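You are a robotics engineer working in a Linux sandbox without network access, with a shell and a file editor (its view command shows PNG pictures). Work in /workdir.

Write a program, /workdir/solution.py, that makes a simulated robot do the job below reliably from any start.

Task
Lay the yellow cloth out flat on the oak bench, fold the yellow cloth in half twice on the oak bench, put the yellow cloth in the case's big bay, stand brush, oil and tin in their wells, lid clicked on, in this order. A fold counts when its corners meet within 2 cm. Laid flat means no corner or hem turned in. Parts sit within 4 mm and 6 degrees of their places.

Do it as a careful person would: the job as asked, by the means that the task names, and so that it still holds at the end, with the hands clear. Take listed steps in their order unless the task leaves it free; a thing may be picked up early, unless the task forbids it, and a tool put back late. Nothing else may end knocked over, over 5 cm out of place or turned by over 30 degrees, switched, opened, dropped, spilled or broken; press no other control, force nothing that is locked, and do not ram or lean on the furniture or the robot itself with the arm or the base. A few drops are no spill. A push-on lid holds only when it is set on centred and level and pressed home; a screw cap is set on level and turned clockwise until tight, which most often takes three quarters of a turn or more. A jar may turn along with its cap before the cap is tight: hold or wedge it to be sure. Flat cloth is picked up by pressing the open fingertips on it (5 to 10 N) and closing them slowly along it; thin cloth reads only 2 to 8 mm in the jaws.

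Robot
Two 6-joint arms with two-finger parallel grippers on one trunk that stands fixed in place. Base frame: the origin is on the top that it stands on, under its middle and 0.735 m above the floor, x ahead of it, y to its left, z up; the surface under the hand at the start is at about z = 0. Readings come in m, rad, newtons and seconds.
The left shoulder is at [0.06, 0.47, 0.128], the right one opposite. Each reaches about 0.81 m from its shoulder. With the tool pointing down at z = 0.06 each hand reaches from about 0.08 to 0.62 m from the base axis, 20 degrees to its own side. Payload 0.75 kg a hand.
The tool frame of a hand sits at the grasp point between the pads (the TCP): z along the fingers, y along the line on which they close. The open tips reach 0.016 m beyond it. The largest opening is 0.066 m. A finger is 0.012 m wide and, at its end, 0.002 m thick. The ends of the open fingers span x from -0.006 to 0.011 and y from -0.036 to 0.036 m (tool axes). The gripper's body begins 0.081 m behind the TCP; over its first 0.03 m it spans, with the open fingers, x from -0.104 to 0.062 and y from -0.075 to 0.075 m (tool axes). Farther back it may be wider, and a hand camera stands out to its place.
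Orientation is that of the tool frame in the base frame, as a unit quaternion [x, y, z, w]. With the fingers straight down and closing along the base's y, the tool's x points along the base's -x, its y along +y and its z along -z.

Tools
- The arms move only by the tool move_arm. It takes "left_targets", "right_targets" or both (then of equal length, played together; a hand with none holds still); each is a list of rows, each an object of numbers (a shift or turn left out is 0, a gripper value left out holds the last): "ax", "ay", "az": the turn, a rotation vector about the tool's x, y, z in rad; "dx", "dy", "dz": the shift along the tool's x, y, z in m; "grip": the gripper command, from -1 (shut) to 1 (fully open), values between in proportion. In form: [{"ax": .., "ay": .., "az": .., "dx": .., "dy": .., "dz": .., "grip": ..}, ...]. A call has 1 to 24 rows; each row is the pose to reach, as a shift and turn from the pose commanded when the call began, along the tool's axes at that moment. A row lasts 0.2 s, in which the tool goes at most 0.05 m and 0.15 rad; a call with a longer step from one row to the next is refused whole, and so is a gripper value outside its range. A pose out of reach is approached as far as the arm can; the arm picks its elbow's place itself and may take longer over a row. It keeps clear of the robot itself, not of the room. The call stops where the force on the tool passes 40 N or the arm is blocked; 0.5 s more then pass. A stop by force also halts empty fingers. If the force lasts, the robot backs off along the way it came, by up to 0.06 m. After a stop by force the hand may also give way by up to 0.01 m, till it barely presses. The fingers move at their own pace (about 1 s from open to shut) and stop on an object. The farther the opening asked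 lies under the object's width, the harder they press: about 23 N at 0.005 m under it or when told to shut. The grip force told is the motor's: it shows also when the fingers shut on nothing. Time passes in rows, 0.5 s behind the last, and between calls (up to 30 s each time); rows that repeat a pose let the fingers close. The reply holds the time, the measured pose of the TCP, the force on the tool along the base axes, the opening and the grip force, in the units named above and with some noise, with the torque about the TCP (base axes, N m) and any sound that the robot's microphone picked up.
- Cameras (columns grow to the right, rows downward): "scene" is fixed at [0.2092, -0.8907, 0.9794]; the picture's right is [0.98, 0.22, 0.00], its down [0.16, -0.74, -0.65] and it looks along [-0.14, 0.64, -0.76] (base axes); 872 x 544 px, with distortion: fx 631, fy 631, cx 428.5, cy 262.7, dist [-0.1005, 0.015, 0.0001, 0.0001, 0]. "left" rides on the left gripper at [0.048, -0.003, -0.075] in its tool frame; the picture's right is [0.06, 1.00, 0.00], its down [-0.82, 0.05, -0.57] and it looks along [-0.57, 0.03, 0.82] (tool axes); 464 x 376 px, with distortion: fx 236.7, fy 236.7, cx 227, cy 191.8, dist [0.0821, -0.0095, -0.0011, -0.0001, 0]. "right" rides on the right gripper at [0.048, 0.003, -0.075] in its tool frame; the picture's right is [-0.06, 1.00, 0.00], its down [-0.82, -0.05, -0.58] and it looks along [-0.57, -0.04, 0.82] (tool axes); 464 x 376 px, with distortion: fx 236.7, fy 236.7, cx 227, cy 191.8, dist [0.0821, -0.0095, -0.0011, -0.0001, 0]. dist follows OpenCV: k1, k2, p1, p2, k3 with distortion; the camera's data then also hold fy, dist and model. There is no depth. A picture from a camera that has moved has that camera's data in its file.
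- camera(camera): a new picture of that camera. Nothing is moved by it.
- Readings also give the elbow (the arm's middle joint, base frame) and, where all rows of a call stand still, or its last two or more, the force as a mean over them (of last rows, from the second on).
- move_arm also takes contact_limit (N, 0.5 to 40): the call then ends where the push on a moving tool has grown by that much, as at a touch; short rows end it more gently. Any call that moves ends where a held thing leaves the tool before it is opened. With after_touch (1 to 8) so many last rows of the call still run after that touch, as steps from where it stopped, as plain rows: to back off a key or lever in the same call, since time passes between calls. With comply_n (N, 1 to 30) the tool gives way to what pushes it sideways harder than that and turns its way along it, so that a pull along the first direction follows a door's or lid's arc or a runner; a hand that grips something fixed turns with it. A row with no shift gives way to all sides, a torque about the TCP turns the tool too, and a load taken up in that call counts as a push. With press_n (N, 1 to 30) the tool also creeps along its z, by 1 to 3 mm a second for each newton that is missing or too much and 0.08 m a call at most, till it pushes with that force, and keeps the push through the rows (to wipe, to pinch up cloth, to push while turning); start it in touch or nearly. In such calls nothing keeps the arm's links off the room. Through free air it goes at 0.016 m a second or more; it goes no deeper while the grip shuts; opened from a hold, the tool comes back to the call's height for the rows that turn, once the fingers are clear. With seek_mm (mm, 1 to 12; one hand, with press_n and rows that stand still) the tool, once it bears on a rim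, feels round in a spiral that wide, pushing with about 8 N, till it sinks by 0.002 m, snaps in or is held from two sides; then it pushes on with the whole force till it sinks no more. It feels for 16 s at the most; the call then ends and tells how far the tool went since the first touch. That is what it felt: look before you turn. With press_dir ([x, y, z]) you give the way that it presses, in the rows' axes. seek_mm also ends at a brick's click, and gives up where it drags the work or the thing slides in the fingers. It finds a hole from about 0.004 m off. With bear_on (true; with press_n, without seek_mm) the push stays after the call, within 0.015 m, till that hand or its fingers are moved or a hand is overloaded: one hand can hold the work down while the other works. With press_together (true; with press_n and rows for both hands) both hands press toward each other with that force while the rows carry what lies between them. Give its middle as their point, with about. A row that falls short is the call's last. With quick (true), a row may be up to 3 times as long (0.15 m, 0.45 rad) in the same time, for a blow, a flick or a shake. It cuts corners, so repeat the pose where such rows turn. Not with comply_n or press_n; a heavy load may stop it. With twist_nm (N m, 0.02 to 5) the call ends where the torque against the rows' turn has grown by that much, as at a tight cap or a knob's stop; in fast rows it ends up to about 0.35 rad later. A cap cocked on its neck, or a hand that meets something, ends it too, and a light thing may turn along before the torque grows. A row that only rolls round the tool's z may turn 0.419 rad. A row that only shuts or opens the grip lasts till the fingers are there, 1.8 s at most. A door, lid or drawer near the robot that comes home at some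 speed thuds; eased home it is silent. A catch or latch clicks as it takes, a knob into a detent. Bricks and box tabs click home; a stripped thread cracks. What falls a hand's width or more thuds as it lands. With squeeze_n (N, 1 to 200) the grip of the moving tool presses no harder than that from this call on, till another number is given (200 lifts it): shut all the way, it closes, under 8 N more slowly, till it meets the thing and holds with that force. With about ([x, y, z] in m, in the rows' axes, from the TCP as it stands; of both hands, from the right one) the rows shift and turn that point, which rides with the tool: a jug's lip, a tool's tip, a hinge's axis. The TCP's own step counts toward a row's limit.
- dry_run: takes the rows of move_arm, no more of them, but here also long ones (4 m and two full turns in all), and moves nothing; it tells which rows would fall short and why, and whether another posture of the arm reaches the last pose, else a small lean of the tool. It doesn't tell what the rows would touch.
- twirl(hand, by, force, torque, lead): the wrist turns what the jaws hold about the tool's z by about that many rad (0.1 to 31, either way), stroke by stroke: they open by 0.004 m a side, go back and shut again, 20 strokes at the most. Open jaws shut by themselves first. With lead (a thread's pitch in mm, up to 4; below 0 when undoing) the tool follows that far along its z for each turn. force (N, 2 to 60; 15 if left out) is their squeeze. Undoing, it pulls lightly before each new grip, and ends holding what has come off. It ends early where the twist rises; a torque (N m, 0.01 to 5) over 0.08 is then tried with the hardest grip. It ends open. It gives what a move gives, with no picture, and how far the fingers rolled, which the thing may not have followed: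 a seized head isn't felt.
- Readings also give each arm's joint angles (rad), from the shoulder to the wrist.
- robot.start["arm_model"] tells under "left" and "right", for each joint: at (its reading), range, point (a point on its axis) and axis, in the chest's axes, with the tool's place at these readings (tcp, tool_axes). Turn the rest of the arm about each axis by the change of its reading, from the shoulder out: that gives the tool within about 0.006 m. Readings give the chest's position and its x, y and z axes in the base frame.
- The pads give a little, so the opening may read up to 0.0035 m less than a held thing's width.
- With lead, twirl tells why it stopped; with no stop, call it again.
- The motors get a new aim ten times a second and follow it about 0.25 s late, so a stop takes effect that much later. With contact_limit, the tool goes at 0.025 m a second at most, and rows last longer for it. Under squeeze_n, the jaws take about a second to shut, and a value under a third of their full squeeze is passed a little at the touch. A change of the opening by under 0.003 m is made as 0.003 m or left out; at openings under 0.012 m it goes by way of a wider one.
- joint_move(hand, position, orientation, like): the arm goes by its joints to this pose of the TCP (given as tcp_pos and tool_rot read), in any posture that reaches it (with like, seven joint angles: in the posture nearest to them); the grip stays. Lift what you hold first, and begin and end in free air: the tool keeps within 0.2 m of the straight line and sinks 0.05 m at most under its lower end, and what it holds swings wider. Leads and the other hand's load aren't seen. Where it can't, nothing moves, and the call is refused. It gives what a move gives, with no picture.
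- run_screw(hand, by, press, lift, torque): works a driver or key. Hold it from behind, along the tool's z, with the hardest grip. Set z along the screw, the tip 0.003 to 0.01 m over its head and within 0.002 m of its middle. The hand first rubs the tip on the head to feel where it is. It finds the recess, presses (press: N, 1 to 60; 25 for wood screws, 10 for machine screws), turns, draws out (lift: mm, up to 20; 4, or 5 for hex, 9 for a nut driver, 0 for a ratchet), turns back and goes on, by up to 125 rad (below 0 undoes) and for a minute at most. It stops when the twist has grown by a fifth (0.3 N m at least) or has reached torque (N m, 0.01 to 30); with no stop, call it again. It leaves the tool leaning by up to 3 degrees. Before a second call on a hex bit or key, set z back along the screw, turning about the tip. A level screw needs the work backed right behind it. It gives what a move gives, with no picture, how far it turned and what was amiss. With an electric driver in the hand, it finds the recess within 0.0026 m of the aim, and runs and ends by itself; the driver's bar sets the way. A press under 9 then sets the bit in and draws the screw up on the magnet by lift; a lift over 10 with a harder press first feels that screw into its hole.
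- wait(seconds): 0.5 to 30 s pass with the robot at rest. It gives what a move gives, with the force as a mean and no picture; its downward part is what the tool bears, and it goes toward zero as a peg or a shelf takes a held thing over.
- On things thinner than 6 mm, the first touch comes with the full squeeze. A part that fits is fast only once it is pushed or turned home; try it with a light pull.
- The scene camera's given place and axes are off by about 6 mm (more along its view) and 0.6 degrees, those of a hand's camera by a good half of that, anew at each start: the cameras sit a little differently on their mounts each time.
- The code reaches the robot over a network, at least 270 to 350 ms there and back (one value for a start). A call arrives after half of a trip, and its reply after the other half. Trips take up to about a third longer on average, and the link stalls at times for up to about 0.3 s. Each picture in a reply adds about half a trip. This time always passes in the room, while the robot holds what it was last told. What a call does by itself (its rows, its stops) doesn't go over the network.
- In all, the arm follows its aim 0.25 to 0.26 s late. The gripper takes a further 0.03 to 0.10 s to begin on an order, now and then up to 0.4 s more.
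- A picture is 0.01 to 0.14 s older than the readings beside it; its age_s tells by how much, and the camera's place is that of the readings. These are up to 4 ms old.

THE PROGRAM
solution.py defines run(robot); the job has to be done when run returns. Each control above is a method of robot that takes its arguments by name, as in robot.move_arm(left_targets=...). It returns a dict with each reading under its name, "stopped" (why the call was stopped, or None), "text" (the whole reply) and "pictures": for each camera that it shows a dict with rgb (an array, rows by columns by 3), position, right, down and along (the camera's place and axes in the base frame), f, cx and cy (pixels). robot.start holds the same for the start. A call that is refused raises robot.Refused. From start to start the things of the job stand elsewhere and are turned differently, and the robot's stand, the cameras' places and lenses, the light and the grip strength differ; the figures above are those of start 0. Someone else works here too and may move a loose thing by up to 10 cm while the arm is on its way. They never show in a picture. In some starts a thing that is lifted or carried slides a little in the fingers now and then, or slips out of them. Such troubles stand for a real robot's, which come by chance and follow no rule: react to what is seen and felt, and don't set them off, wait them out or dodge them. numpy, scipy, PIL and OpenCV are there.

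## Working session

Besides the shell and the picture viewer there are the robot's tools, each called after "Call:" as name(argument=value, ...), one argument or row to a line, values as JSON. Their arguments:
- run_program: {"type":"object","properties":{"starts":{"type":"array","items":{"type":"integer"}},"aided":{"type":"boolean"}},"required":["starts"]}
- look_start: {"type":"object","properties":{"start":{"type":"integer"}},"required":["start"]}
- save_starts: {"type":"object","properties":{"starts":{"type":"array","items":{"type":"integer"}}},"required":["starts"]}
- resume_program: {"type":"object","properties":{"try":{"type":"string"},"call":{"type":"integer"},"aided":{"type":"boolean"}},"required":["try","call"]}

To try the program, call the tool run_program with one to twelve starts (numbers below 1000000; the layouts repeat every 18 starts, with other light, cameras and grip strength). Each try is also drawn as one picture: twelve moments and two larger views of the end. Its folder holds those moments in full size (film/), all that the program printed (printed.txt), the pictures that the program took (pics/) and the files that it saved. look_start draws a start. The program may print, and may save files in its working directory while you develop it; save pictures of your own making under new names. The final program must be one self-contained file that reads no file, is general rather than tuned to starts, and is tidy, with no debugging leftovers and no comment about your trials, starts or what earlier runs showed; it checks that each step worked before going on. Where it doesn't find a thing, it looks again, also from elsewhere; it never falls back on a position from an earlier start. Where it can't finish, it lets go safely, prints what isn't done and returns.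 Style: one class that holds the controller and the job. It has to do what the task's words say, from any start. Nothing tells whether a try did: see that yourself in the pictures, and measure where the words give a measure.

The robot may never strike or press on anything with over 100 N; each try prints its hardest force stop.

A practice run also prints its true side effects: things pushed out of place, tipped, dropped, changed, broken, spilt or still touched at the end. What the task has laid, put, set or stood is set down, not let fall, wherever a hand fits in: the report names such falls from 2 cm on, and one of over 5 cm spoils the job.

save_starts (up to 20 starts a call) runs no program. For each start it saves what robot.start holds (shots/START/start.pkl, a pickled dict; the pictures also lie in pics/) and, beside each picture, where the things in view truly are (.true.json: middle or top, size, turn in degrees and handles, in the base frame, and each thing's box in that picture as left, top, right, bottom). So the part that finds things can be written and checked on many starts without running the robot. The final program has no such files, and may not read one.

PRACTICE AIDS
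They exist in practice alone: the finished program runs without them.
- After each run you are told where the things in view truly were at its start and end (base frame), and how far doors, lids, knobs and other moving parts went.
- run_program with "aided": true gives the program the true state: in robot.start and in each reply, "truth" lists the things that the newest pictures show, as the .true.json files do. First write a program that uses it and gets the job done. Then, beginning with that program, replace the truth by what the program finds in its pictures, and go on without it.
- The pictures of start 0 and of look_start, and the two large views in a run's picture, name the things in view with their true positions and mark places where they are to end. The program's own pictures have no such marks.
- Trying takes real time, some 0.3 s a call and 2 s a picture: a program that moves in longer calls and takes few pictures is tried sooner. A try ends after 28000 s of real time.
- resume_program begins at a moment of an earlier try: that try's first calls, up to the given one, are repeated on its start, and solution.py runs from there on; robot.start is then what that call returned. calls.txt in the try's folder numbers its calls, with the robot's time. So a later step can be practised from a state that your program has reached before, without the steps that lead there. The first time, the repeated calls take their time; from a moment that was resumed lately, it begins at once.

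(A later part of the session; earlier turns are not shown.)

View /workdir/tmp/a.png

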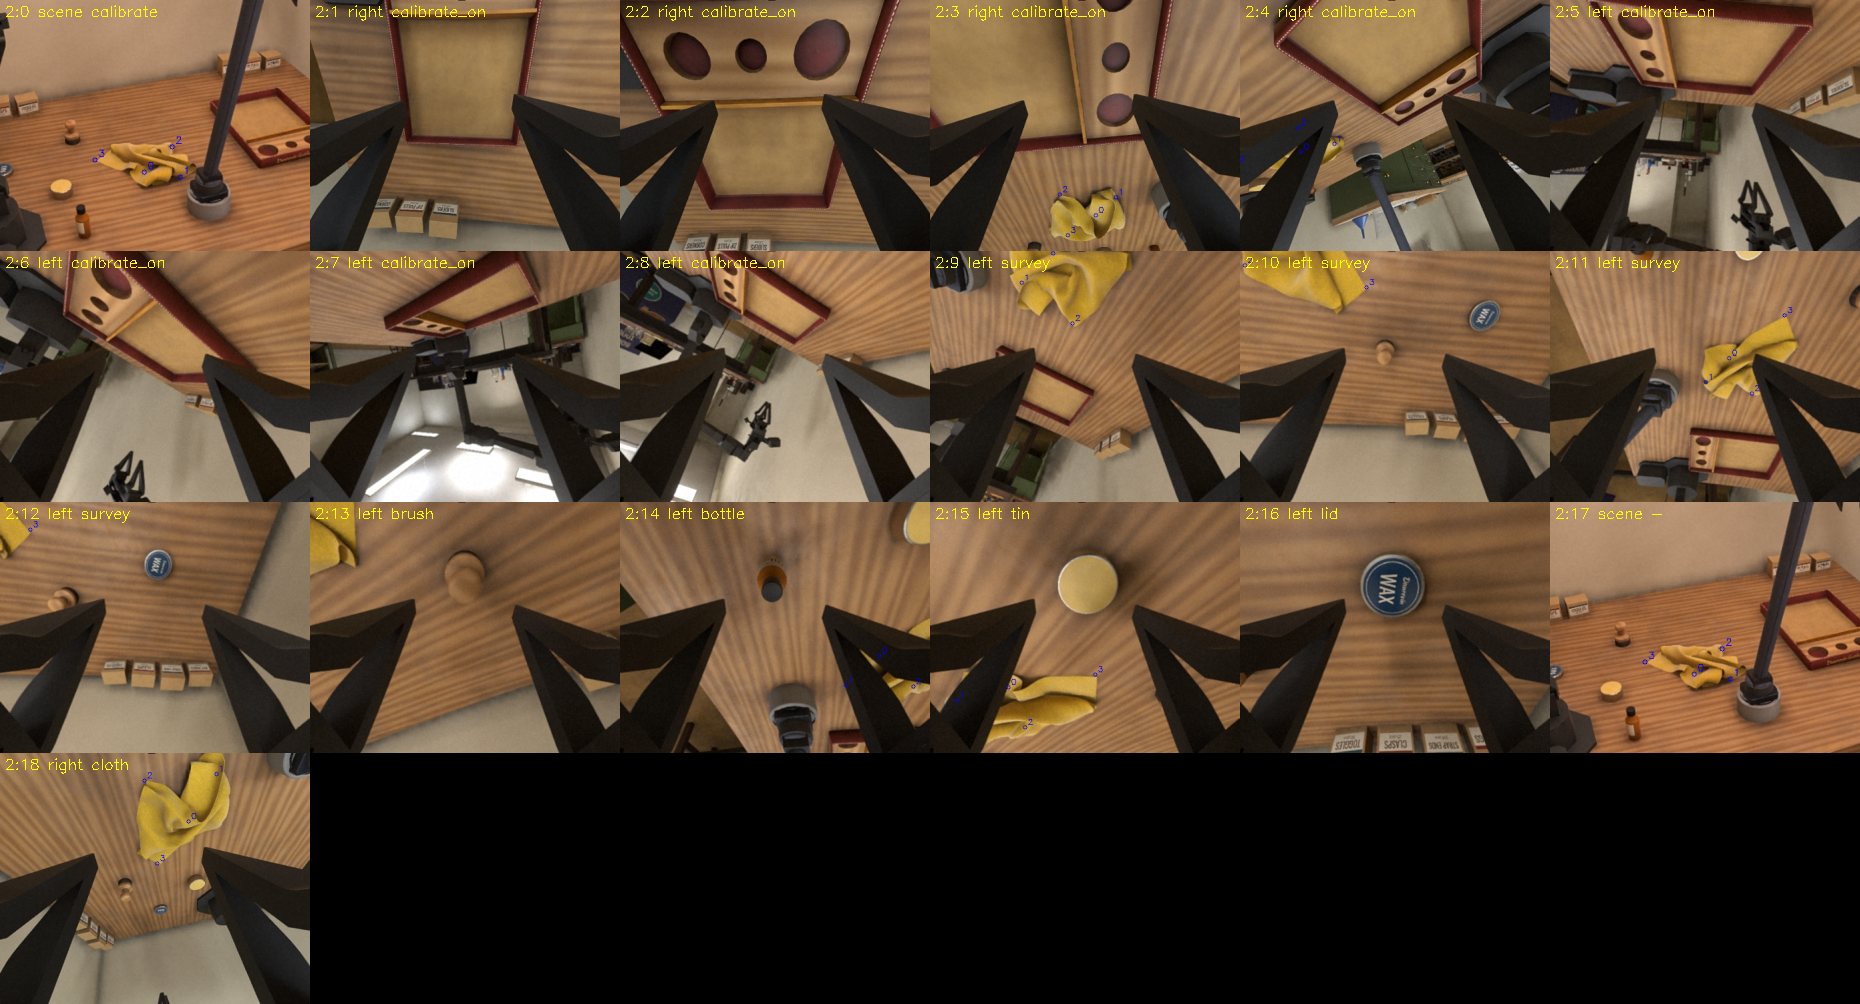

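```bash
cd /workdir; ls dev dev/parts runs; cat dev/parts/00_head.py
```

```text
dev:
__pycache__
build.py
cam.py
casefit.py
hooks.py
job.py
kin.py
lib.py
mont.py
parts
show.py
t1.py
t2.py
t3.py
t4.py
t5.py
t6.py
t7.py
t8.py
t9.py

dev/parts:
00_head.py
10_motion.py
20_calib.py
90_work.py

runs:
002_start0
003_start7
004_start7
005_start0
005_start1
005_start2
006_start0
006_start1
007_start1
007_start2
"""Lay out and fold the cloth, then pack cloth, brush, oil and tin into the care case.

The joint readings are off by some degrees, so the program first calibrates both arms and all
cameras on the case. From then on every pose is the true pose of the middle between the fingertips.
"""
from types import SimpleNamespace

import cv2
import numpy as np
from scipy.ndimage import map_coordinates
from scipy.optimize import least_squares
from scipy.spatial.transform import Rotation

HANDS = ("left", "right")
UP = np.array([0.0, 0.0, 1.0])

# The robot.
TIP = np.array([0.003, 0.0, 0.016])  # middle between the fingertips, tool frame
OPEN = 0.066
FINGERS_DOWN = np.diag([-1.0, 1.0, -1.0])
# Spread of an arm's errors: joint offsets, base shift, turn and shift of the camera on its mount.
ARM_SPREAD = np.r_[np.radians([2, 1, 1, 3, 2, 2]), [0.005] * 3, [0.007] * 3, [0.004] * 3]
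SCENE_SPREAD = np.r_[[0.012] * 3, [0.008] * 3]

# The case in its own frame: x points from the wells to the big bay.
CASE_HALF = (0.158, 0.114)
CASE_WALL, CASE_RIM, CASE_FLOOR, CASE_BLOCK = 0.004, 0.031, 0.004, 0.020
BAY_MIDDLE = np.array([0.047, 0.0, CASE_FLOOR])
WELLS = {"brush": (-0.1115, -0.068, 0.022), "oil": (-0.1115, -0.005, 0.016), "tin": (-0.1115, 0.065, 0.027)}


class Unfinished(Exception):
    """A step could not be done."""


def turn(vector):
    """Rotation matrix of a rotation vector."""
    return cv2.Rodrigues(np.asarray(vector, float))[0]


def turn_of(matrix):
    """Rotation vector of a rotation matrix."""
    return Rotation.from_matrix(matrix).as_rotvec()


def about_y(angle):
    c, s = np.cos(angle), np.sin(angle)
    return np.array([[c, 0, s], [0, 1, 0], [-s, 0, c]])


def about_z(angle):
    c, s = np.cos(angle), np.sin(angle)
    return np.array([[c, -s, 0], [s, c, 0], [0, 0, 1]])


def unit(vector):
    vector = np.asarray(vector, float)
    return vector / (np.linalg.norm(vector, axis=-1, keepdims=True) + 1e-12)


def norm(vector):
    return np.linalg.norm(vector, axis=-1)


def heading(vector):
    return float(np.arctan2(vector[1], vector[0]))


def along(angle):
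    return np.array([np.cos(angle), np.sin(angle)])


def wrap(angle):
    return (angle + np.pi) % (2 * np.pi) - np.pi


def at(xy, z):
    return np.array([xy[0], xy[1], z], float)


def hand_down(yaw, lean=(0.0, 0.0)):
    """Fingers down and closing across `yaw`, which the camera faces; `lean` tips them that way (rad)."""
    return turn([lean[1], -lean[0], 0.0]) @ about_z(yaw) @ FINGERS_DOWN


def hand_pointing(tip, target, yaw):
    """Fingers pointing from `tip` at `target`."""
    way = np.asarray(target) - tip
    return hand_down(yaw, unit(way[:2]) * np.arctan2(norm(way[:2]), -way[2]))


def project(view, points):
    """Pixels at which a view shows points of the base frame."""
    local = (np.asarray(points, float) - view.pos) @ view.rot
    depth = np.maximum(local[..., 2], 1e-3)
    x, y = local[..., 0] / depth, local[..., 1] / depth
    r2 = np.minimum(x * x + y * y, 3.0)
    k1, k2, p1, p2, k3 = view.dist
    radial = 1 + r2 * (k1 + r2 * (k2 + r2 * k3))
    u = x * radial + 2 * p1 * x * y + p2 * (r2 + 2 * x * x)
    v = y * radial + 2 * p2 * x * y + p1 * (r2 + 2 * y * y)
    return np.stack([view.lens[0, 0] * u + view.lens[0, 2], view.lens[1, 1] * v + view.lens[1, 2]], -1)


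def on_plane(view, pixels, z):
    """Points at height z that a view shows at these pixels."""
    flat = cv2.undistortPoints(np.asarray(pixels, float).reshape(-1, 1, 2), view.lens, view.dist).reshape(-1, 2)
    rays = np.c_[flat, np.ones(len(flat))] @ view.rot.T
    return view.pos + rays * ((z - view.pos[2]) / np.minimum(rays[:, 2], -1e-3))[:, None]


def sample(image, pixels, outside=0.0):
    return map_coordinates(image, [pixels[..., 1], pixels[..., 0]], order=1, cval=outside, output=np.float32)


def in_picture(view, pixels, margin=3):
    height, width = view.rgb.shape[:2]
    return ((pixels > margin) & (pixels < [width - 1 - margin, height - 1 - margin])).all(-1)


def grid(x_range, y_range, step, z):
    """Points of a level plane as an array [ix, iy, 3]."""
    x, y = np.meshgrid(np.arange(*x_range, step), np.arange(*y_range, step), indexing="ij")
    return np.stack([x, y, np.full_like(x, z)], -1)


def disc(radius):
    return cv2.getStructuringElement(cv2.MORPH_ELLIPSE, (2 * radius + 1, 2 * radius + 1))


def edge_line(start, end, outward, count):
    """Points along a straight edge, its direction there, and the way to its outer side."""
    points = np.linspace(start, end, count)
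    return np.stack([points, np.tile(unit(np.subtract(end, start)), (count, 1)), np.tile(outward, (count, 1))])


def edge_ring(middle, radius, count):
    """The same for a level circle."""
    angles = np.linspace(0, 2 * np.pi, count, endpoint=False)
    outward = np.c_[np.cos(angles), np.sin(angles), np.zeros(count)]
    return np.stack([middle + radius * outward, np.cross(UP, outward), outward])


def find_edges(view, edges, image, reach, least, gate=None):
    """Where `image` rises most toward the outer side of each model edge point, within `reach` pixels.

    Returns which points were found, their pixels and the edge normals in the picture.
    """
    points, tangents, outward = edges
    pixels = project(view, points)
    ways = unit(project(view, points + 1e-3 * tangents) - pixels)
    normals = np.c_[-ways[:, 1], ways[:, 0]]
    normals *= np.sign(((project(view, points + 1e-3 * outward) - pixels) * normals).sum(1))[:, None]
    steps = np.arange(-reach, reach + 0.1, 0.5)
    across = normals[:, None]
    spots = pixels[:, None] + across * steps[:, None]
    rise = (sample(image, spots + across) - sample(image, spots - across)) * in_picture(view, spots)
    if gate is not None:
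        rise *= gate(spots, across)
    rows, best = np.arange(len(points)), rise.argmax(1)
    inner = np.clip(best, 1, len(steps) - 2)
    before, peak, after = (rise[rows, inner + k] for k in (-1, 0, 1))
    shift = steps[inner] + 0.5 * np.clip(0.5 * (before - after) / np.minimum(before - 2 * peak + after, -1e-6), -1, 1)
    found = (best == inner) & (peak > least) & (before > 0) & (after > 0) & ((points - view.pos) @ view.rot[:, 2] > 0.02)
    return found, pixels + normals * shift[:, None], normals
```

```bash
cd /workdir; cat dev/parts/10_motion.py
```

```text
class Job:
    """The controller and the job."""

    def __init__(self, robot):
        self.robot = robot
        self.reading = robot.start
        self.arms = {hand: self.describe_arm(hand) for hand in HANDS}
        self.errors = {"left": np.zeros(15), "right": np.zeros(15), "scene": np.zeros(6)}
        self.sightings = []
        self.wood = {}
        self.case = None
        self.places = {}
        self.done = []

    # ------------------------------------------------------------------ kinematics

    def describe_arm(self, hand):
        """Link sizes, joint ranges, camera mount and command state of one arm."""
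        model = self.robot.start["arm_model"][hand]
        points = np.array(model["point"])
        sense = np.sign(model["axis"][0][2])
        upper = points[3] - points[1]
        crank = np.arcsin(upper[:2] @ along(sense * model["at"][0]) / norm(upper)) - model["at"][1]
        zero = np.array([0, crank, -crank, 0, 0, 0])
        position, rotation = self.read_tool(hand)
        picture = self.robot.start["pictures"][hand]
        camera_axes = np.column_stack([picture["right"], picture["down"], picture["along"]])
        return SimpleNamespace(
            shoulder=points[1] + self.robot.start["chest position"],
            links=(norm(upper), norm(points[5] - points[3]), norm(model["tcp"] - points[5])),
            signs=np.array([sense, 1, 1, sense, 1, sense]),
            zero=zero,
            limits=np.array(model["range"])[[0, 1, 3, 4, 5, 6]] + zero[:, None],
            mount=(rotation.T @ (picture["position"] - position), turn(turn_of(rotation.T @ camera_axes))),
            command=(position, rotation),
            drift=np.zeros(6),
            goal=None,
        )

    def read_tool(self, hand):
        rotation = Rotation.from_quat(self.reading[f"{hand}_tool_rot"]).as_matrix()
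        return np.array(self.reading[f"{hand}_tcp_pos"]), rotation

    def forward(self, hand, angles):
        """TCP pose at these joint angles."""
        arm = self.arms[hand]
        waist = about_z(angles[0])
        upper, fore = waist @ about_y(angles[1]), waist @ about_y(angles[1] + angles[2])
        tool = fore @ about_z(angles[3]) @ about_y(angles[4]) @ about_z(angles[5])
        return arm.shoulder + np.column_stack([upper[:, 2], fore[:, 2], tool[:, 2]]) @ arm.links, tool

    def inverse(self, hand, position, rotation):
        """Joint angles for a TCP pose, elbow up and wrist unflipped."""
        arm = self.arms[hand]
        upper, fore, tool = arm.links
        wrist = position - tool * rotation[:, 2] - arm.shoulder
        waist = heading(wrist)
        elbow = np.arccos(np.clip((wrist @ wrist - upper**2 - fore**2) / (2 * upper * fore), -1, 1))
        lift = np.arctan2(norm(wrist[:2]), wrist[2]) - np.arctan2(fore * np.sin(elbow), upper + fore * np.cos(elbow))
        rest = (about_z(waist) @ about_y(lift + elbow)).T @ rotation
        return np.array([waist, lift, elbow, np.arctan2(rest[1, 2], rest[0, 2]),
                         np.arccos(np.clip(rest[2, 2], -1, 1)), np.arctan2(rest[2, 1], -rest[2, 0])])

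    def true_tool(self, hand, angles, errors):
        position, rotation = self.forward(hand, angles + errors[:6])
        return position + errors[6:9], rotation

    def pose(self, hand):
        """True pose of the fingertips."""
        position, rotation = self.true_tool(hand, self.inverse(hand, *self.read_tool(hand)), self.errors[hand])
        return position + rotation @ TIP, rotation

    def angles_for(self, hand, tip, rotation):
        """Joint readings at which the fingertips truly have this pose."""
        errors = self.errors[hand]
        return self.inverse(hand, tip - rotation @ TIP - errors[6:9], rotation) - errors[:6]

    def slack(self, hand, tip, rotation):
        """How far (rad) this pose keeps the joints from their ends and from stretched postures."""
        angles, limits = self.angles_for(hand, tip, rotation), self.arms[hand].limits
        return min((angles - limits[:, 0]).min(), (limits[:, 1] - angles).min(),
                   angles[2] - 0.3, angles[4] - 0.2, 1.7 - abs(angles[3]))

    def opening(self, hand):
        return self.reading[f"{hand}_opening"]

    # ------------------------------------------------------------------ motion

    def call(self, control, **arguments):
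        reply = getattr(self.robot, control)(**arguments)
        if "left_tcp_pos" in reply:
            self.reading = reply
        return reply

    def between(self, hand, start, end, count):
        """`count` poses on the straight way from one pose to another; big turns follow the joints."""
        first, last = self.angles_for(hand, *start), self.angles_for(hand, *end)
        change = turn_of(start[1].T @ end[1])
        poses = []
        for share in np.arange(1, count + 1) / count:
            if abs(last[5] - first[5]) > 2.0 or norm(change) > 2.0:
                rotation = self.true_tool(hand, first + share * (last - first), self.errors[hand])[1]
            else:
                rotation = start[1] @ turn(share * change)
            poses.append((start[0] + share * (end[0] - start[0]), rotation))
        return poses

    def rows_needed(self, hand, start, end, step):
        rotations = [start[1]] + [rotation for _, rotation in self.between(hand, start, end, 6)]
        sweep = 6 * max(norm(turn_of(a.T @ b)) for a, b in zip(rotations, rotations[1:]))
        return max(1, int(np.ceil(max(norm(end[0] - start[0]) / step, sweep / 0.125))))

    def command_for(self, hand, angles, before):
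        """Pose to command so that the soft joints, coming from `before`, end at `angles`."""
        arm = self.arms[hand]
        arm.drift = np.clip(arm.drift + (angles - before) / 0.004, -1, 1)
        out = np.sin(angles[1])
        sag = np.array([0, 0.013 + 0.014 * out, 0.007, 0, 0, 0])
        friction = np.array([0.002, 0.011 + 0.007 * out, 0.005, 0.001, 0.002, 0.002])
        return self.forward(hand, angles - sag + friction * arm.drift)

    def move(self, ways, step=0.04, free=True, **options):
        """Take the hands together through waypoints: {hand: [(tip, rotation[, opening]), ...]}.

        `free` says that nothing holds the hands back, so what they end off by is fed into the next move.
        Returns why the move stopped early, or None.
        """
        poses = {hand: [self.pose(hand)] for hand in ways}
        openings = {hand: [] for hand in ways}
        for points in zip(*ways.values()):
            ends = {hand: (np.asarray(point[0], float), point[1]) for hand, point in zip(ways, points)}
            count = max(self.rows_needed(hand, poses[hand][-1], ends[hand], step) for hand in ways)
            for hand, point in zip(ways, points):
                poses[hand] += self.between(hand, poses[hand][-1], ends[hand], count)
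                openings[hand] += [point[2] if len(point) > 2 else None] * count
        commands = {}
        for hand in ways:
            angles = [self.angles_for(hand, *pose) for pose in poses[hand]]
            commands[hand] = [(*self.command_for(hand, now, before), opening)
                              for before, now, opening in zip(angles, angles[1:], openings[hand])]
            self.arms[hand].goal = poses[hand][-1]
        stopped = self.send(commands, **options)
        if free and not stopped:
            for hand in ways:
                arm = self.arms[hand]
                off = self.pose(hand)[0] - arm.goal[0]
                if norm(off) < 0.03:
                    arm.command = (arm.command[0] + 0.7 * off, arm.command[1])
        return stopped

    def send(self, commands, **options):
        """Play commanded TCP poses {hand: [(position, rotation, opening), ...]} as rows of move_arm."""
        rows = {hand: [] for hand in commands}
        last = {hand: self.arms[hand].command for hand in commands}
        for targets in zip(*commands.values()):
            changes = {hand: (target[0] - last[hand][0], turn_of(last[hand][1].T @ target[1]))
                       for hand, target in zip(commands, targets)}
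            count = max(int(max(norm(shift) / 0.048, norm(spin) / 0.145)) + 1 for shift, spin in changes.values())
            for hand, target in zip(commands, targets):
                shift, spin = changes[hand]
                rows[hand] += [(last[hand][0] + shift * k / count, last[hand][1] @ turn(spin * k / count), target[2])
                               for k in range(1, count + 1)]
                last[hand] = target[:2]
        total = len(next(iter(rows.values())))
        size = int(np.ceil(total / np.ceil(total / 22)))
        for first in range(0, total, size):
            part = {hand: rows[hand][first:first + size] for hand in rows}
            reply = self.call("move_arm", **options,
                              **{f"{hand}_targets": [self.row(hand, *row) for row in part[hand]] for hand in part})
            for hand in part:
                self.track_command(hand, part[hand], reply)
            if reply["stopped"]:
                return reply["stopped"]
        return None

    def row(self, hand, position, rotation, opening):
        origin, axes = self.arms[hand].command
        values = np.r_[axes.T @ (position - origin), turn_of(axes.T @ rotation)]
        row = dict(zip(("dx", "dy", "dz", "ax", "ay", "az"), values.tolist()))
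        if opening is not None:
            row["grip"] = float(np.clip(2 * opening / OPEN - 1, -1, 1))
        return row

    def track_command(self, hand, rows, reply):
        """Keep track of the commanded pose, which the readings do not tell."""
        arm = self.arms[hand]
        if f"{hand} hand out of reach" in reply["text"]:
            arm.command = self.read_tool(hand)
        elif reply["stopped"]:
            position, rotation = self.read_tool(hand)
            corners = [arm.command] + [row[:2] for row in rows]
            passed = [(a[0] + share * (b[0] - a[0]), a[1] @ turn(share * turn_of(a[1].T @ b[1])))
                      for a, b in zip(corners, corners[1:]) for share in np.linspace(0, 1, 9)]
            nearest = min(passed, key=lambda pose: norm(pose[0] - position) + 0.1 * norm(turn_of(pose[1].T @ rotation)))
            arm.command = nearest if norm(nearest[0] - position) < 0.02 else (position, rotation)
        else:
            arm.command = rows[-1][:2]

    def go(self, hand, *points, **options):
        """One hand through waypoints."""
        return self.move({hand: list(points)}, **options)

    def settle(self, *hands, within=0.001, tries=3):
        """Trim the hands onto their goals."""
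        for _ in range(tries):
            off = [hand for hand in hands if norm(self.pose(hand)[0] - self.arms[hand].goal[0]) > within]
            if not off:
                return
            self.move({hand: [self.arms[hand].goal] for hand in off})

    def set_jaws(self, hands, openings, **options):
        """Run the jaws through these openings while the hands keep their commanded poses."""
        return self.send({hand: [(*self.arms[hand].command, opening) for opening in openings] for hand in hands},
                         **options)

    def sync(self, hand):
        """Make the commanded pose known by a joint move to where the hand is."""
        arm = self.arms[hand]
        position, rotation = self.read_tool(hand)
        joints = np.insert((self.inverse(hand, position, rotation) - arm.zero) * arm.signs, 2, 0.0)
        try:
            self.call("joint_move", hand=hand, position=position.tolist(),
                      orientation=Rotation.from_matrix(rotation).as_quat().tolist(), like=joints.tolist())
        except self.robot.Refused:
            pass
        arm.command = (position, rotation)
        arm.goal = self.pose(hand)
```

```bash
cd /workdir; cat dev/parts/20_calib.py dev/parts/90_work.py; cat dev/hooks.py dev/build.py dev/show.py; cat solution.py
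```

```text
    # ------------------------------------------------------------------ pictures

    def look(self, camera):
        """A new view: the picture, its colours against those of the bench, and the camera's true pose."""
        picture = self.call("camera", camera=camera)["pictures"][camera]
        return self.make_view(camera, picture)

    def make_view(self, camera, picture):
        axes = np.column_stack([picture["right"], picture["down"], picture["along"]])
        view = SimpleNamespace(
            camera=camera, rgb=np.asarray(picture["rgb"]), dist=np.array(picture.get("dist", np.zeros(5)), float),
            lens=np.array([[picture["f"], 0, picture["cx"]], [0, picture.get("fy", picture["f"]), picture["cy"]],
                           [0, 0, 1]], float),
            given=(np.array(picture["position"], float), turn(turn_of(axes))))
        if camera in HANDS:
            offset, mount = self.arms[camera].mount
            rotation = view.given[1] @ mount.T
            view.angles = self.inverse(camera, view.given[0] - rotation @ offset, rotation)
            view.opening = self.opening(camera)
        self.locate(view, self.errors[camera])
        self.colour(view)
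        return view

    def locate(self, view, errors):
        """Set a view's camera pose for these calibration errors."""
        if view.camera in HANDS:
            offset, mount = self.arms[view.camera].mount
            view.tool = position, rotation = self.true_tool(view.camera, view.angles, errors)
            view.pos = position + rotation @ (offset + errors[12:15])
            view.rot = rotation @ turn(errors[9:12]) @ mount
        else:
            view.pos, view.rot = view.given[0] + errors[3:], turn(errors[:3]) @ view.given[1]

    def colour(self, view):
        """Add maps of brightness, redness and yellowness relative to the bench's wood, and of the robot."""
        smooth = cv2.GaussianBlur(view.rgb.astype(np.float32), (0, 0), 0.7)
        red, green, blue = np.moveaxis(np.log(smooth + 6), -1, 0)
        bench = project(view, grid((0.0, 0.55), (-0.5, 0.55), 0.01, 0.0).reshape(-1, 3))
        bench = bench[in_picture(view, bench)]
        tones = np.c_[sample(red - green, bench), sample(green - blue, bench), sample(green, bench)]
        tones = tones[(tones[:, 0] > 0.15) & (tones[:, 1] < 0.75)]
        if len(tones) > 100:
            wood = np.median(tones, axis=0)
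            wood[:2] = self.wood.setdefault(view.camera, wood)[:2]
        else:
            wood = self.wood.get(view.camera, np.array([0.35, 0.42, 4.6]))
        view.light = smooth[..., 1] / np.exp(wood[2])
        view.redness, view.yellowness = red - green - wood[0], green - blue - wood[1]
        view.case_red = ((view.redness - view.yellowness > 0.3) & (view.redness > 0.06)).astype(np.uint8)
        grey = (view.light < 0.75) & (view.redness < -0.1) & (view.yellowness < -0.12)
        view.robot = cv2.dilate(cv2.morphologyEx(grey.astype(np.uint8), cv2.MORPH_OPEN, disc(1)), disc(2))
        if view.camera in HANDS:
            view.robot |= self.finger_mask(view)

    def finger_mask(self, view):
        """The part of a hand camera's picture that its own fingers cover."""
        mask = np.zeros(view.rgb.shape[:2], np.uint8)
        position, rotation = view.tool
        for side in (-1, 1):
            outline = np.array([[0.008, 0.045, -0.022], [0.008, 0.0255, -0.005], [0.008, 0.002, 0.016],
                                [0.008, 0, 0.016], [-0.0019, 0, 0.016], [-0.0079, 0, -0.02], [-0.0135, 0, -0.054],
                                [-0.0135, 0.03, -0.054], [0.0, 0.06, -0.04]])
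            outline[:, 1] = side * (outline[:, 1] + view.opening / 2)
            points = np.vstack([np.linspace(a, b, 4) for a, b in zip(outline, outline[1:])])
            cv2.fillPoly(mask, [np.round(project(view, position + points @ rotation.T)).astype(np.int32)], 1)
        return cv2.dilate(mask, disc(3))

    # ------------------------------------------------------------------ calibration

    def from_case(self, points, case=None):
        """Base-frame position of points given in the case's frame."""
        x, y, yaw = self.case if case is None else case
        return np.asarray(points) @ about_z(yaw).T + [x, y, 0.0]

    def case_edges(self, view):
        """Borders of the case's red parts as this view sees them, in the case's frame."""
        eye = (view.pos - at(self.case, 0.0)) @ about_z(self.case[2])
        long, wide = CASE_HALF
        inner_long, inner_wide = long - CASE_WALL, wide - CASE_WALL
        edges = []
        for side in (1, -1):
            z = 0.0 if side * eye[0] > long else CASE_RIM
            edges.append(edge_line([side * long, -0.1, z], [side * long, 0.1, z], [side, 0, 0], 20))
            z = 0.0 if side * eye[1] > wide else CASE_RIM
            edges.append(edge_line([-0.145, side * wide, z], [0.145, side * wide, z], [0, side, 0], 28))
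            z = (CASE_FLOOR if side > 0 else CASE_BLOCK) if side * eye[0] < inner_long else CASE_RIM
            edges.append(edge_line([side * inner_long, -0.085, z], [side * inner_long, 0.085, z], [-side, 0, 0], 16))
            for start, end, floor, count in ((-0.03, 0.13, CASE_FLOOR, 16), (-0.14, -0.08, CASE_BLOCK, 6)):
                z = floor if side * eye[1] < inner_wide else CASE_RIM
                edges.append(edge_line([start, side * inner_wide, z], [end, side * inner_wide, z], [0, -side, 0], count))
        edges += [edge_ring(np.array([x, y, CASE_BLOCK]), radius, 24) for x, y, radius in WELLS.values()]
        return np.concatenate(edges, axis=1)

    def sight_case(self, view, reach):
        """Match the case's edges in a view."""
        def gate(spots, across):
            clear = sample(view.robot, spots) < 0.3
            if reach > 4:
                inside = np.maximum.reduce([sample(view.case_red, spots - k * across) for k in (2, 4, 7)])
                return clear & (inside > 0.5) & (sample(view.case_red, spots + 3 * across) < 0.5)
            return clear

        local = self.case_edges(view)
        edges = local @ about_z(self.case[2]).T
        edges[0] = self.from_case(local[0])
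        found, pixels, normals = find_edges(view, edges, view.light, reach, 0.05, gate)
        return SimpleNamespace(view=view, thing="case", points=local[0][found], pixels=pixels[found],
                               normals=normals[found])

    def sight_fingers(self, view, reach):
        """Match the outline of the open fingertips, which ties the camera to the gripper."""
        edges = []
        for side in (-1, 1):
            y = side * view.opening / 2
            edges += [edge_line([0.006, y, 0.016], [0.0001, y, 0.016], [0, -side, 0], 6),
                      edge_line([-0.0025, y, 0.0124], [-0.0079, y, -0.02], [0, -side, 0], 10),
                      edge_line([0.008, y + side * 0.0055, 0.01285], [0.008, y + side * 0.0255, -0.005], [0, 0, 1], 8)]
        local = np.concatenate(edges, axis=1)
        position, rotation = view.tool
        edges = local @ rotation.T
        edges[0] += position
        found, pixels, normals = find_edges(view, edges, np.minimum(view.light, 1.0), reach, 0.08)
        return SimpleNamespace(view=view, thing="fingers", points=local[0][found], pixels=pixels[found],
                               normals=normals[found])

    def misfit(self, sighting, case, places):
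        """Pixel distances between the edges found in a sighting and those of the model."""
        if sighting.thing == "case":
            points = self.from_case(sighting.points, case)
        elif sighting.thing == "fingers":
            points = sighting.view.tool[0] + sighting.points @ sighting.view.tool[1].T
        else:
            points = sighting.points + at(places[sighting.thing], 0.0)
        return ((project(sighting.view, points) - sighting.pixels) * sighting.normals).sum(1)

    def adjust(self, sightings, tolerance=1.0, rounds=8):
        """Fit the errors of arms and cameras, and the places of the things seen, to these sightings."""
        cameras = [camera for camera in self.errors if any(s.view.camera == camera for s in sightings)]
        things = [thing for thing in self.places if any(s.thing == thing for s in sightings)]
        start = [self.case] + [self.errors[camera] for camera in cameras] + [self.places[thing] for thing in things]
        spread = np.concatenate([[0.05, 0.05, 0.2]] + [ARM_SPREAD if c in HANDS else SCENE_SPREAD for c in cameras]
                                + [[0.05, 0.05]] * len(things))
        expected = np.concatenate([self.case] + [0 * self.errors[c] for c in cameras] + [self.places[t] for t in things])
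        cuts = np.cumsum([len(part) for part in start])[:-1]

        def unpack(values):
            case, *rest = np.split(values, cuts)
            return case, dict(zip(cameras, rest)), dict(zip(things, rest[len(cameras):]))

        def residuals(values):
            case, errors, places = unpack(values)
            parts = [2.0 * (values - expected) / spread]
            for sighting in sightings:
                self.locate(sighting.view, errors[sighting.view.camera])
                off = self.misfit(sighting, case, places) / tolerance
                parts.append(np.sign(off) * np.sqrt(np.log1p(off**2)))
            return np.concatenate(parts)

        values = least_squares(residuals, np.concatenate(start), x_scale=spread, max_nfev=rounds).x
        self.case, errors, places = unpack(values)
        self.errors.update(errors)
        self.places.update(places)
        for sighting in sightings:
            self.locate(sighting.view, self.errors[sighting.view.camera])

    def match_case(self, view, reaches):
        """Find the case's edges in a view whose pose is still rough, by a fit of that camera alone."""
        guess = (view.pos, view.rot)
        best = None
        tilts = [(0, 0)] + [(a, b) for a in (-0.07, 0, 0.07) for b in (-0.07, 0, 0.07) if (a or b) and reaches[0] > 20]
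        for tilt in tilts:
            change = np.r_[guess[1] @ [*tilt, 0.0], np.zeros(3)]

            def residuals(values, sighting=None, weight=1.0):
                view.pos, view.rot = guess[0] + values[3:], turn(values[:3]) @ guess[1]
                if sighting:
                    return np.r_[self.misfit(sighting, self.case, None), weight * values / np.repeat([0.06, 0.02], 3)]

            for reach in reaches:
                residuals(change)
                sighting = self.sight_case(view, reach)
                fit = least_squares(residuals, change, loss="cauchy", f_scale=max(0.5, reach / 6), x_scale=0.01,
                                    args=(sighting, reach / 4), max_nfev=12)
                change = fit.x
            good = np.abs(fit.fun[:-6]) < 1.2
            if best is None or good.sum() > len(best.points):
                best = sighting
                best.points, best.pixels, best.normals = sighting.points[good], sighting.pixels[good], sighting.normals[good]
        view.pos, view.rot = guess
        return best

    def spot_case(self, view):
        """Rough pose of the case from the red that a view shows, or None."""
        step = 0.004
        points = grid((-0.3, 0.8), (-0.75, 0.8), step, CASE_BLOCK)
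        pixels = project(view, points)
        red = sample(view.case_red, pixels)
        seen = in_picture(view, pixels) & (sample(view.robot, pixels) < 0.5)
        evidence = (seen * (red - 0.15)).astype(np.float32)
        offsets = grid((-0.22, 0.221), (-0.22, 0.221), step, 0.0)
        best = (0.0, None)
        for yaw in np.radians(np.arange(0, 360, 4)):
            local = offsets @ about_z(yaw)
            border = np.max(np.abs(local[..., :2]) - CASE_HALF, axis=-1)
            pattern = np.where(np.abs(border + 0.002) < 0.009, 1.0, np.where(border < 0.03, -0.3, 0.0))
            for x, y, radius in WELLS.values():
                pattern[norm(local[..., :2] - [x, y]) < radius] = 1.0
            scores = cv2.matchTemplate(evidence, pattern.astype(np.float32), cv2.TM_CCORR)
            ix, iy = np.unravel_index(scores.argmax(), scores.shape)
            if scores[ix, iy] > best[0]:
                best = (scores[ix, iy], np.r_[points[ix, iy, :2] + 0.22, wrap(yaw)])
        return best[1] if best[0] > 250 else None

    def aim(self, hand, tip, target, yaw):
        """Point a hand's fingers from `tip` at `target`, as near to this yaw as the joints allow."""
        for shift in (0.0, 0.3, -0.3, 0.6, -0.6):
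            rotation = hand_pointing(tip, target, yaw + shift)
            if self.slack(hand, tip, rotation) > 0.05:
                return not self.go(hand, (tip, rotation, OPEN))
        return False

    def calibrate_on(self, hand, stations):
        """Look at the case from these (tip, target, yaw) and refit the calibration after each view."""
        used = 0
        for tip, target, yaw in stations:
            if not self.aim(hand, tip, target, yaw):
                continue
            self.call("wait", seconds=0.5)
            view = self.look(hand)
            if not used:
                for reach in (14, 8, 3):
                    fingers = self.sight_fingers(view, reach)
                    self.adjust([fingers], tolerance=reach / 3)
                self.sightings.append(fingers)
                self.colour(view)
            sighting = self.match_case(view, (30, 15, 8, 4, 3) if used < 2 else (15, 8, 4, 3))
            if len(sighting.points) > 60:
                used += 1
                self.sightings += [sighting, self.sight_fingers(view, 3)]
                self.adjust(self.sightings, tolerance=6.0, rounds=4)
                self.adjust(self.sightings, rounds=5)
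        if used < 3:
            raise Unfinished(f"the {hand} arm could not be calibrated on the case")

    def calibrate(self):
        for hand in HANDS:
            self.sync(hand)
        self.move({"left": [([0.35, 0.42, 0.27], hand_down(0.0), OPEN)], "right": [([0.45, -0.5, 0.27], hand_down(0.0), OPEN)]})
        view = self.look("scene")
        self.case = self.spot_case(view)
        if self.case is None:
            raise Unfinished("the case was not found")
        self.sightings.append(self.match_case(view, (12, 8, 4, 3)))
        self.adjust(self.sightings, tolerance=4.0)
        self.adjust(self.sightings)
        yaw = self.case[2]
        spot = self.from_case
        self.calibrate_on("right", [(spot([0.02, 0, 0.23]), spot([-0.06, 0, 0]), yaw),
                                    (spot([-0.11, 0, 0.11]), spot([-0.11, 0, 0]), yaw),
                                    (spot([-0.08, -0.02, 0.13]), spot([-0.08, -0.02, 0]), yaw + 1.5),
                                    (spot([0.14, 0.0, 0.18]), spot([0.03, 0, 0]), yaw + 2.6),
                                    (spot([0.18, 0.2, 0.2]), spot([0.08, 0.05, 0]), yaw - 2.0),
                                    (spot([-0.04, 0.26, 0.17]), spot([-0.04, 0.1, 0]), yaw - 1.2)])
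        self.go("right", ([0.42, -0.47, 0.27], hand_down(0.0)))
        self.calibrate_on("left", [(spot([0.0, 0.2, 0.2]), spot([0.0, 0.02, 0]), yaw - 1.57),
                                   (spot([-0.07, 0.18, 0.12]), spot([-0.05, 0.06, 0]), yaw - 0.9),
                                   (spot([0.14, 0.27, 0.16]), spot([0.02, 0.03, 0]), yaw - 2.3),
                                   (spot([0.05, 0.36, 0.25]), spot([0.0, 0.05, 0]), yaw - 1.2)])


def run(robot):
    Job(robot).work()
import sys,time,pickle,copy,traceback,os; sys.path.insert(0,'/workdir/dev')
from job import *
import job as J
np.set_printoptions(precision=4, suppress=True, linewidth=170)
class Dev(Job):
    """logging wrapper: log.txt, log.pkl (views), checkpoints ck_<call>.pkl"""
    def __init__(s,robot,resume=None):
        if resume:
            s.__dict__.update(pickle.load(open(resume,'rb'))); s.robot=robot
            if 'left_tcp_pos' in robot.start: s.reading=robot.start
        else:
            s.n=0; s.truth=robot.start.get('truth'); s.start0=robot.start; Job.__init__(s,robot)
        s.views=[]; s.t0=time.time(); s.f=open('log.txt','w',buffering=1); s.tag=''
    def say(s,*a): print(f"[{s.n} t={s.reading['clock']:.0f} rt={time.time()-s.t0:.0f}]",*a,file=s.f)
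    def note(s,*a): s.say(*a)
    def call(s,control,**k):
        s.n+=1; r=Job.call(s,control,**k)
        if r.get('truth'): s.truth=r['truth']
        if control!='camera':
            ex=[l[:150] for l in r['text'].split('\n') if not l.startswith(('left_','right_','chest','clock','left joints','right joints'))]
            if ex: s.say('   !',ex)
        return r
    def thing(s,name):
        for t in s.truth or []:
            if t['name'].endswith(name): return t
    def look(s,camera):
        v=Job.look(s,camera); cl=s.thing('cloth')
        e={k:x for k,x in v.__dict__.items() if k in('camera','dist','lens','given','angles','opening','pos','rot','tool')}
        e.update(png=cv2.imencode('.png',v.rgb)[1],tag=s.tag or sys._getframe(1).f_code.co_name,truth=s.truth,n=s.n); s.views.append(e)
        s.say(f'  pic {len(s.views)-1} {camera} {e["tag"]}',(cl['own_corners'],cl['lies_open']) if cl else ''); s.tag=''
        return v
    def pic(s,camera,tag=''): s.tag=tag or '-'; return s.look(camera)
    def st(s,h,tag=''):
        r=s.reading; p=s.pose(h)[0]; s.say(tag,h,p,'off',((p-s.arms[h].goal[0])*1e3).round(1),'F',r[h+'_force'],'open',r[h+'_opening'],r[h+'_grip_force'])
    def state(s):
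        d={k:v for k,v in s.__dict__.items() if k not in('robot','views','f','t0')}
        return d
    def ck(s,tag=''):
        pickle.dump(s.state(),open(f'ck_{s.n}.pkl','wb')); s.say('CHECKPOINT',tag,s.n)
    def finish(s):
        d=s.state(); d['sightings']=[]
        pickle.dump(dict(views=s.views,state=d),open('log.pkl','wb')); s.say('END')
def launch(cls,robot,resume=None):
    s=cls(robot,resume)
    try: s.work()
    except Exception: traceback.print_exc(file=s.f); print(traceback.format_exc()[-600:])
    finally: s.finish()
class Off(Job):
    """offline replay of logged views"""
    def __init__(s,run):
        L=pickle.load(open(f'/workdir/runs/{run}/log.pkl','rb')); s.__dict__.update(L['state']); s.L=L['views']
    def note(s,*a): print(*a)
    def view(s,i,relocate=True):
        e=s.L[i]; v=SimpleNamespace(**e); v.rgb=cv2.imdecode(e['png'],1)
        if relocate: s.locate(v,s.errors[v.camera])
        s.colour(v); return v
    def thing(s,name,i=None):
        for e in (s.L if i is None else [s.L[i]]):
            for t in e['truth'] or []:
                if t['name'].endswith(name): return t
import glob
open('/workdir/dev/job.py','w').write(''.join(open(f).read() for f in sorted(glob.glob('/workdir/dev/parts/*.py'))))
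import sys; sys.path.insert(0,'/workdir/dev')
from hooks import *
from mont import mont
import glob
def findrun(r):
    return r if '_' in r else os.path.basename(sorted(glob.glob('/workdir/runs/*_start'+r))[-1])
if __name__=='__main__':
    ims=[]
    for run in sys.argv[1].split(','):
        run=findrun(run); o=Off(run)
        idx=eval(sys.argv[2]) if sys.argv[2]!='all' else range(len(o.L))
        for i in idx:
            if i>=len(o.L) or i<-len(o.L): continue
            v=o.view(i); im=v.rgb[...,::-1].copy(); cl=o.thing('cloth',i)
            if cl:
                for k,(u,w) in enumerate(project(v,cl['own_corners'])):
                    if abs(u)<2000 and abs(w)<2000: cv2.circle(im,(int(u),int(w)),3,(255,0,0),1); cv2.putText(im,str(k),(int(u)+4,int(w)-4),0,.4,(255,0,0),1)
            if v.camera=='scene':
                u,w=project(v,[0.28,0.03,0.06]); k=v.lens[0,0]/norm(v.pos-[.28,0,0])*.42; W=int(2*k); H=int(W*376/464)
                u=int(np.clip(u-W/2,0,im.shape[1]-W)); w=int(np.clip(w-H/2,0,im.shape[0]-H)); im=im[w:w+H,u:u+W]
            ims.append((im,f"{run.split('start')[1]}:{i%len(o.L)} {v.camera} {v.tag}"))
    cv2.imwrite('/workdir/tmp/a.png',mont(ims,int(sys.argv[3]) if len(sys.argv)>3 else 4,int(sys.argv[4]) if len(sys.argv)>4 else 400))
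import sys; sys.path.insert(0,'/workdir/dev')
from hooks import *
class Exp(Dev):
    def adjust(s,*a,**k):
        Dev.adjust(s,*a,**k)
    def work(s):
        s.calibrate()
        s.say('case',s.case); [s.say(k,v*1e3) for k,v in s.errors.items()]
        s.say([(x.view.camera[0],len(x.points),round(float(np.sqrt(np.mean(s.misfit(x,s.case,None)**2))),1)) for x in s.sightings if x.thing=='case'])
        s.ck('cal')
        for tip,tg,yaw in [([.3,.12,.27],[.25,.06,0],-1.2),([.3,.25,.26],[.28,.25,0],0),([.12,.22,.26],[.1,.22,0],-1.57),([.3,.42,.26],[.28,.42,0],0)]:
            if s.aim('left',np.array(tip),tg,yaw): s.pic('left','survey')
        for name in ['brush','bottle','tin','lid']:
            t=[t for t in s.start0['truth'] if t['name'].endswith(name)]
            if not t: continue
            c=np.array(t[0]['centre']); yaw=heading(c-s.arms['left'].shoulder)
            s.go('left',(at(c,.16),hand_down(yaw))); s.go('left',(at(c,2*c[2]+.04),hand_down(yaw))); s.st('left'); s.pic('left',name); s.go('left',(at(c,.16),hand_down(yaw)))
        s.go('left',([.35,.45,.27],hand_down(0))); s.pic('scene')
        if s.aim('right',np.array([.27,-.05,.25]),[.25,.02,0],1.4): s.pic('right','cloth')
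def run(robot): launch(Exp,robot)
```

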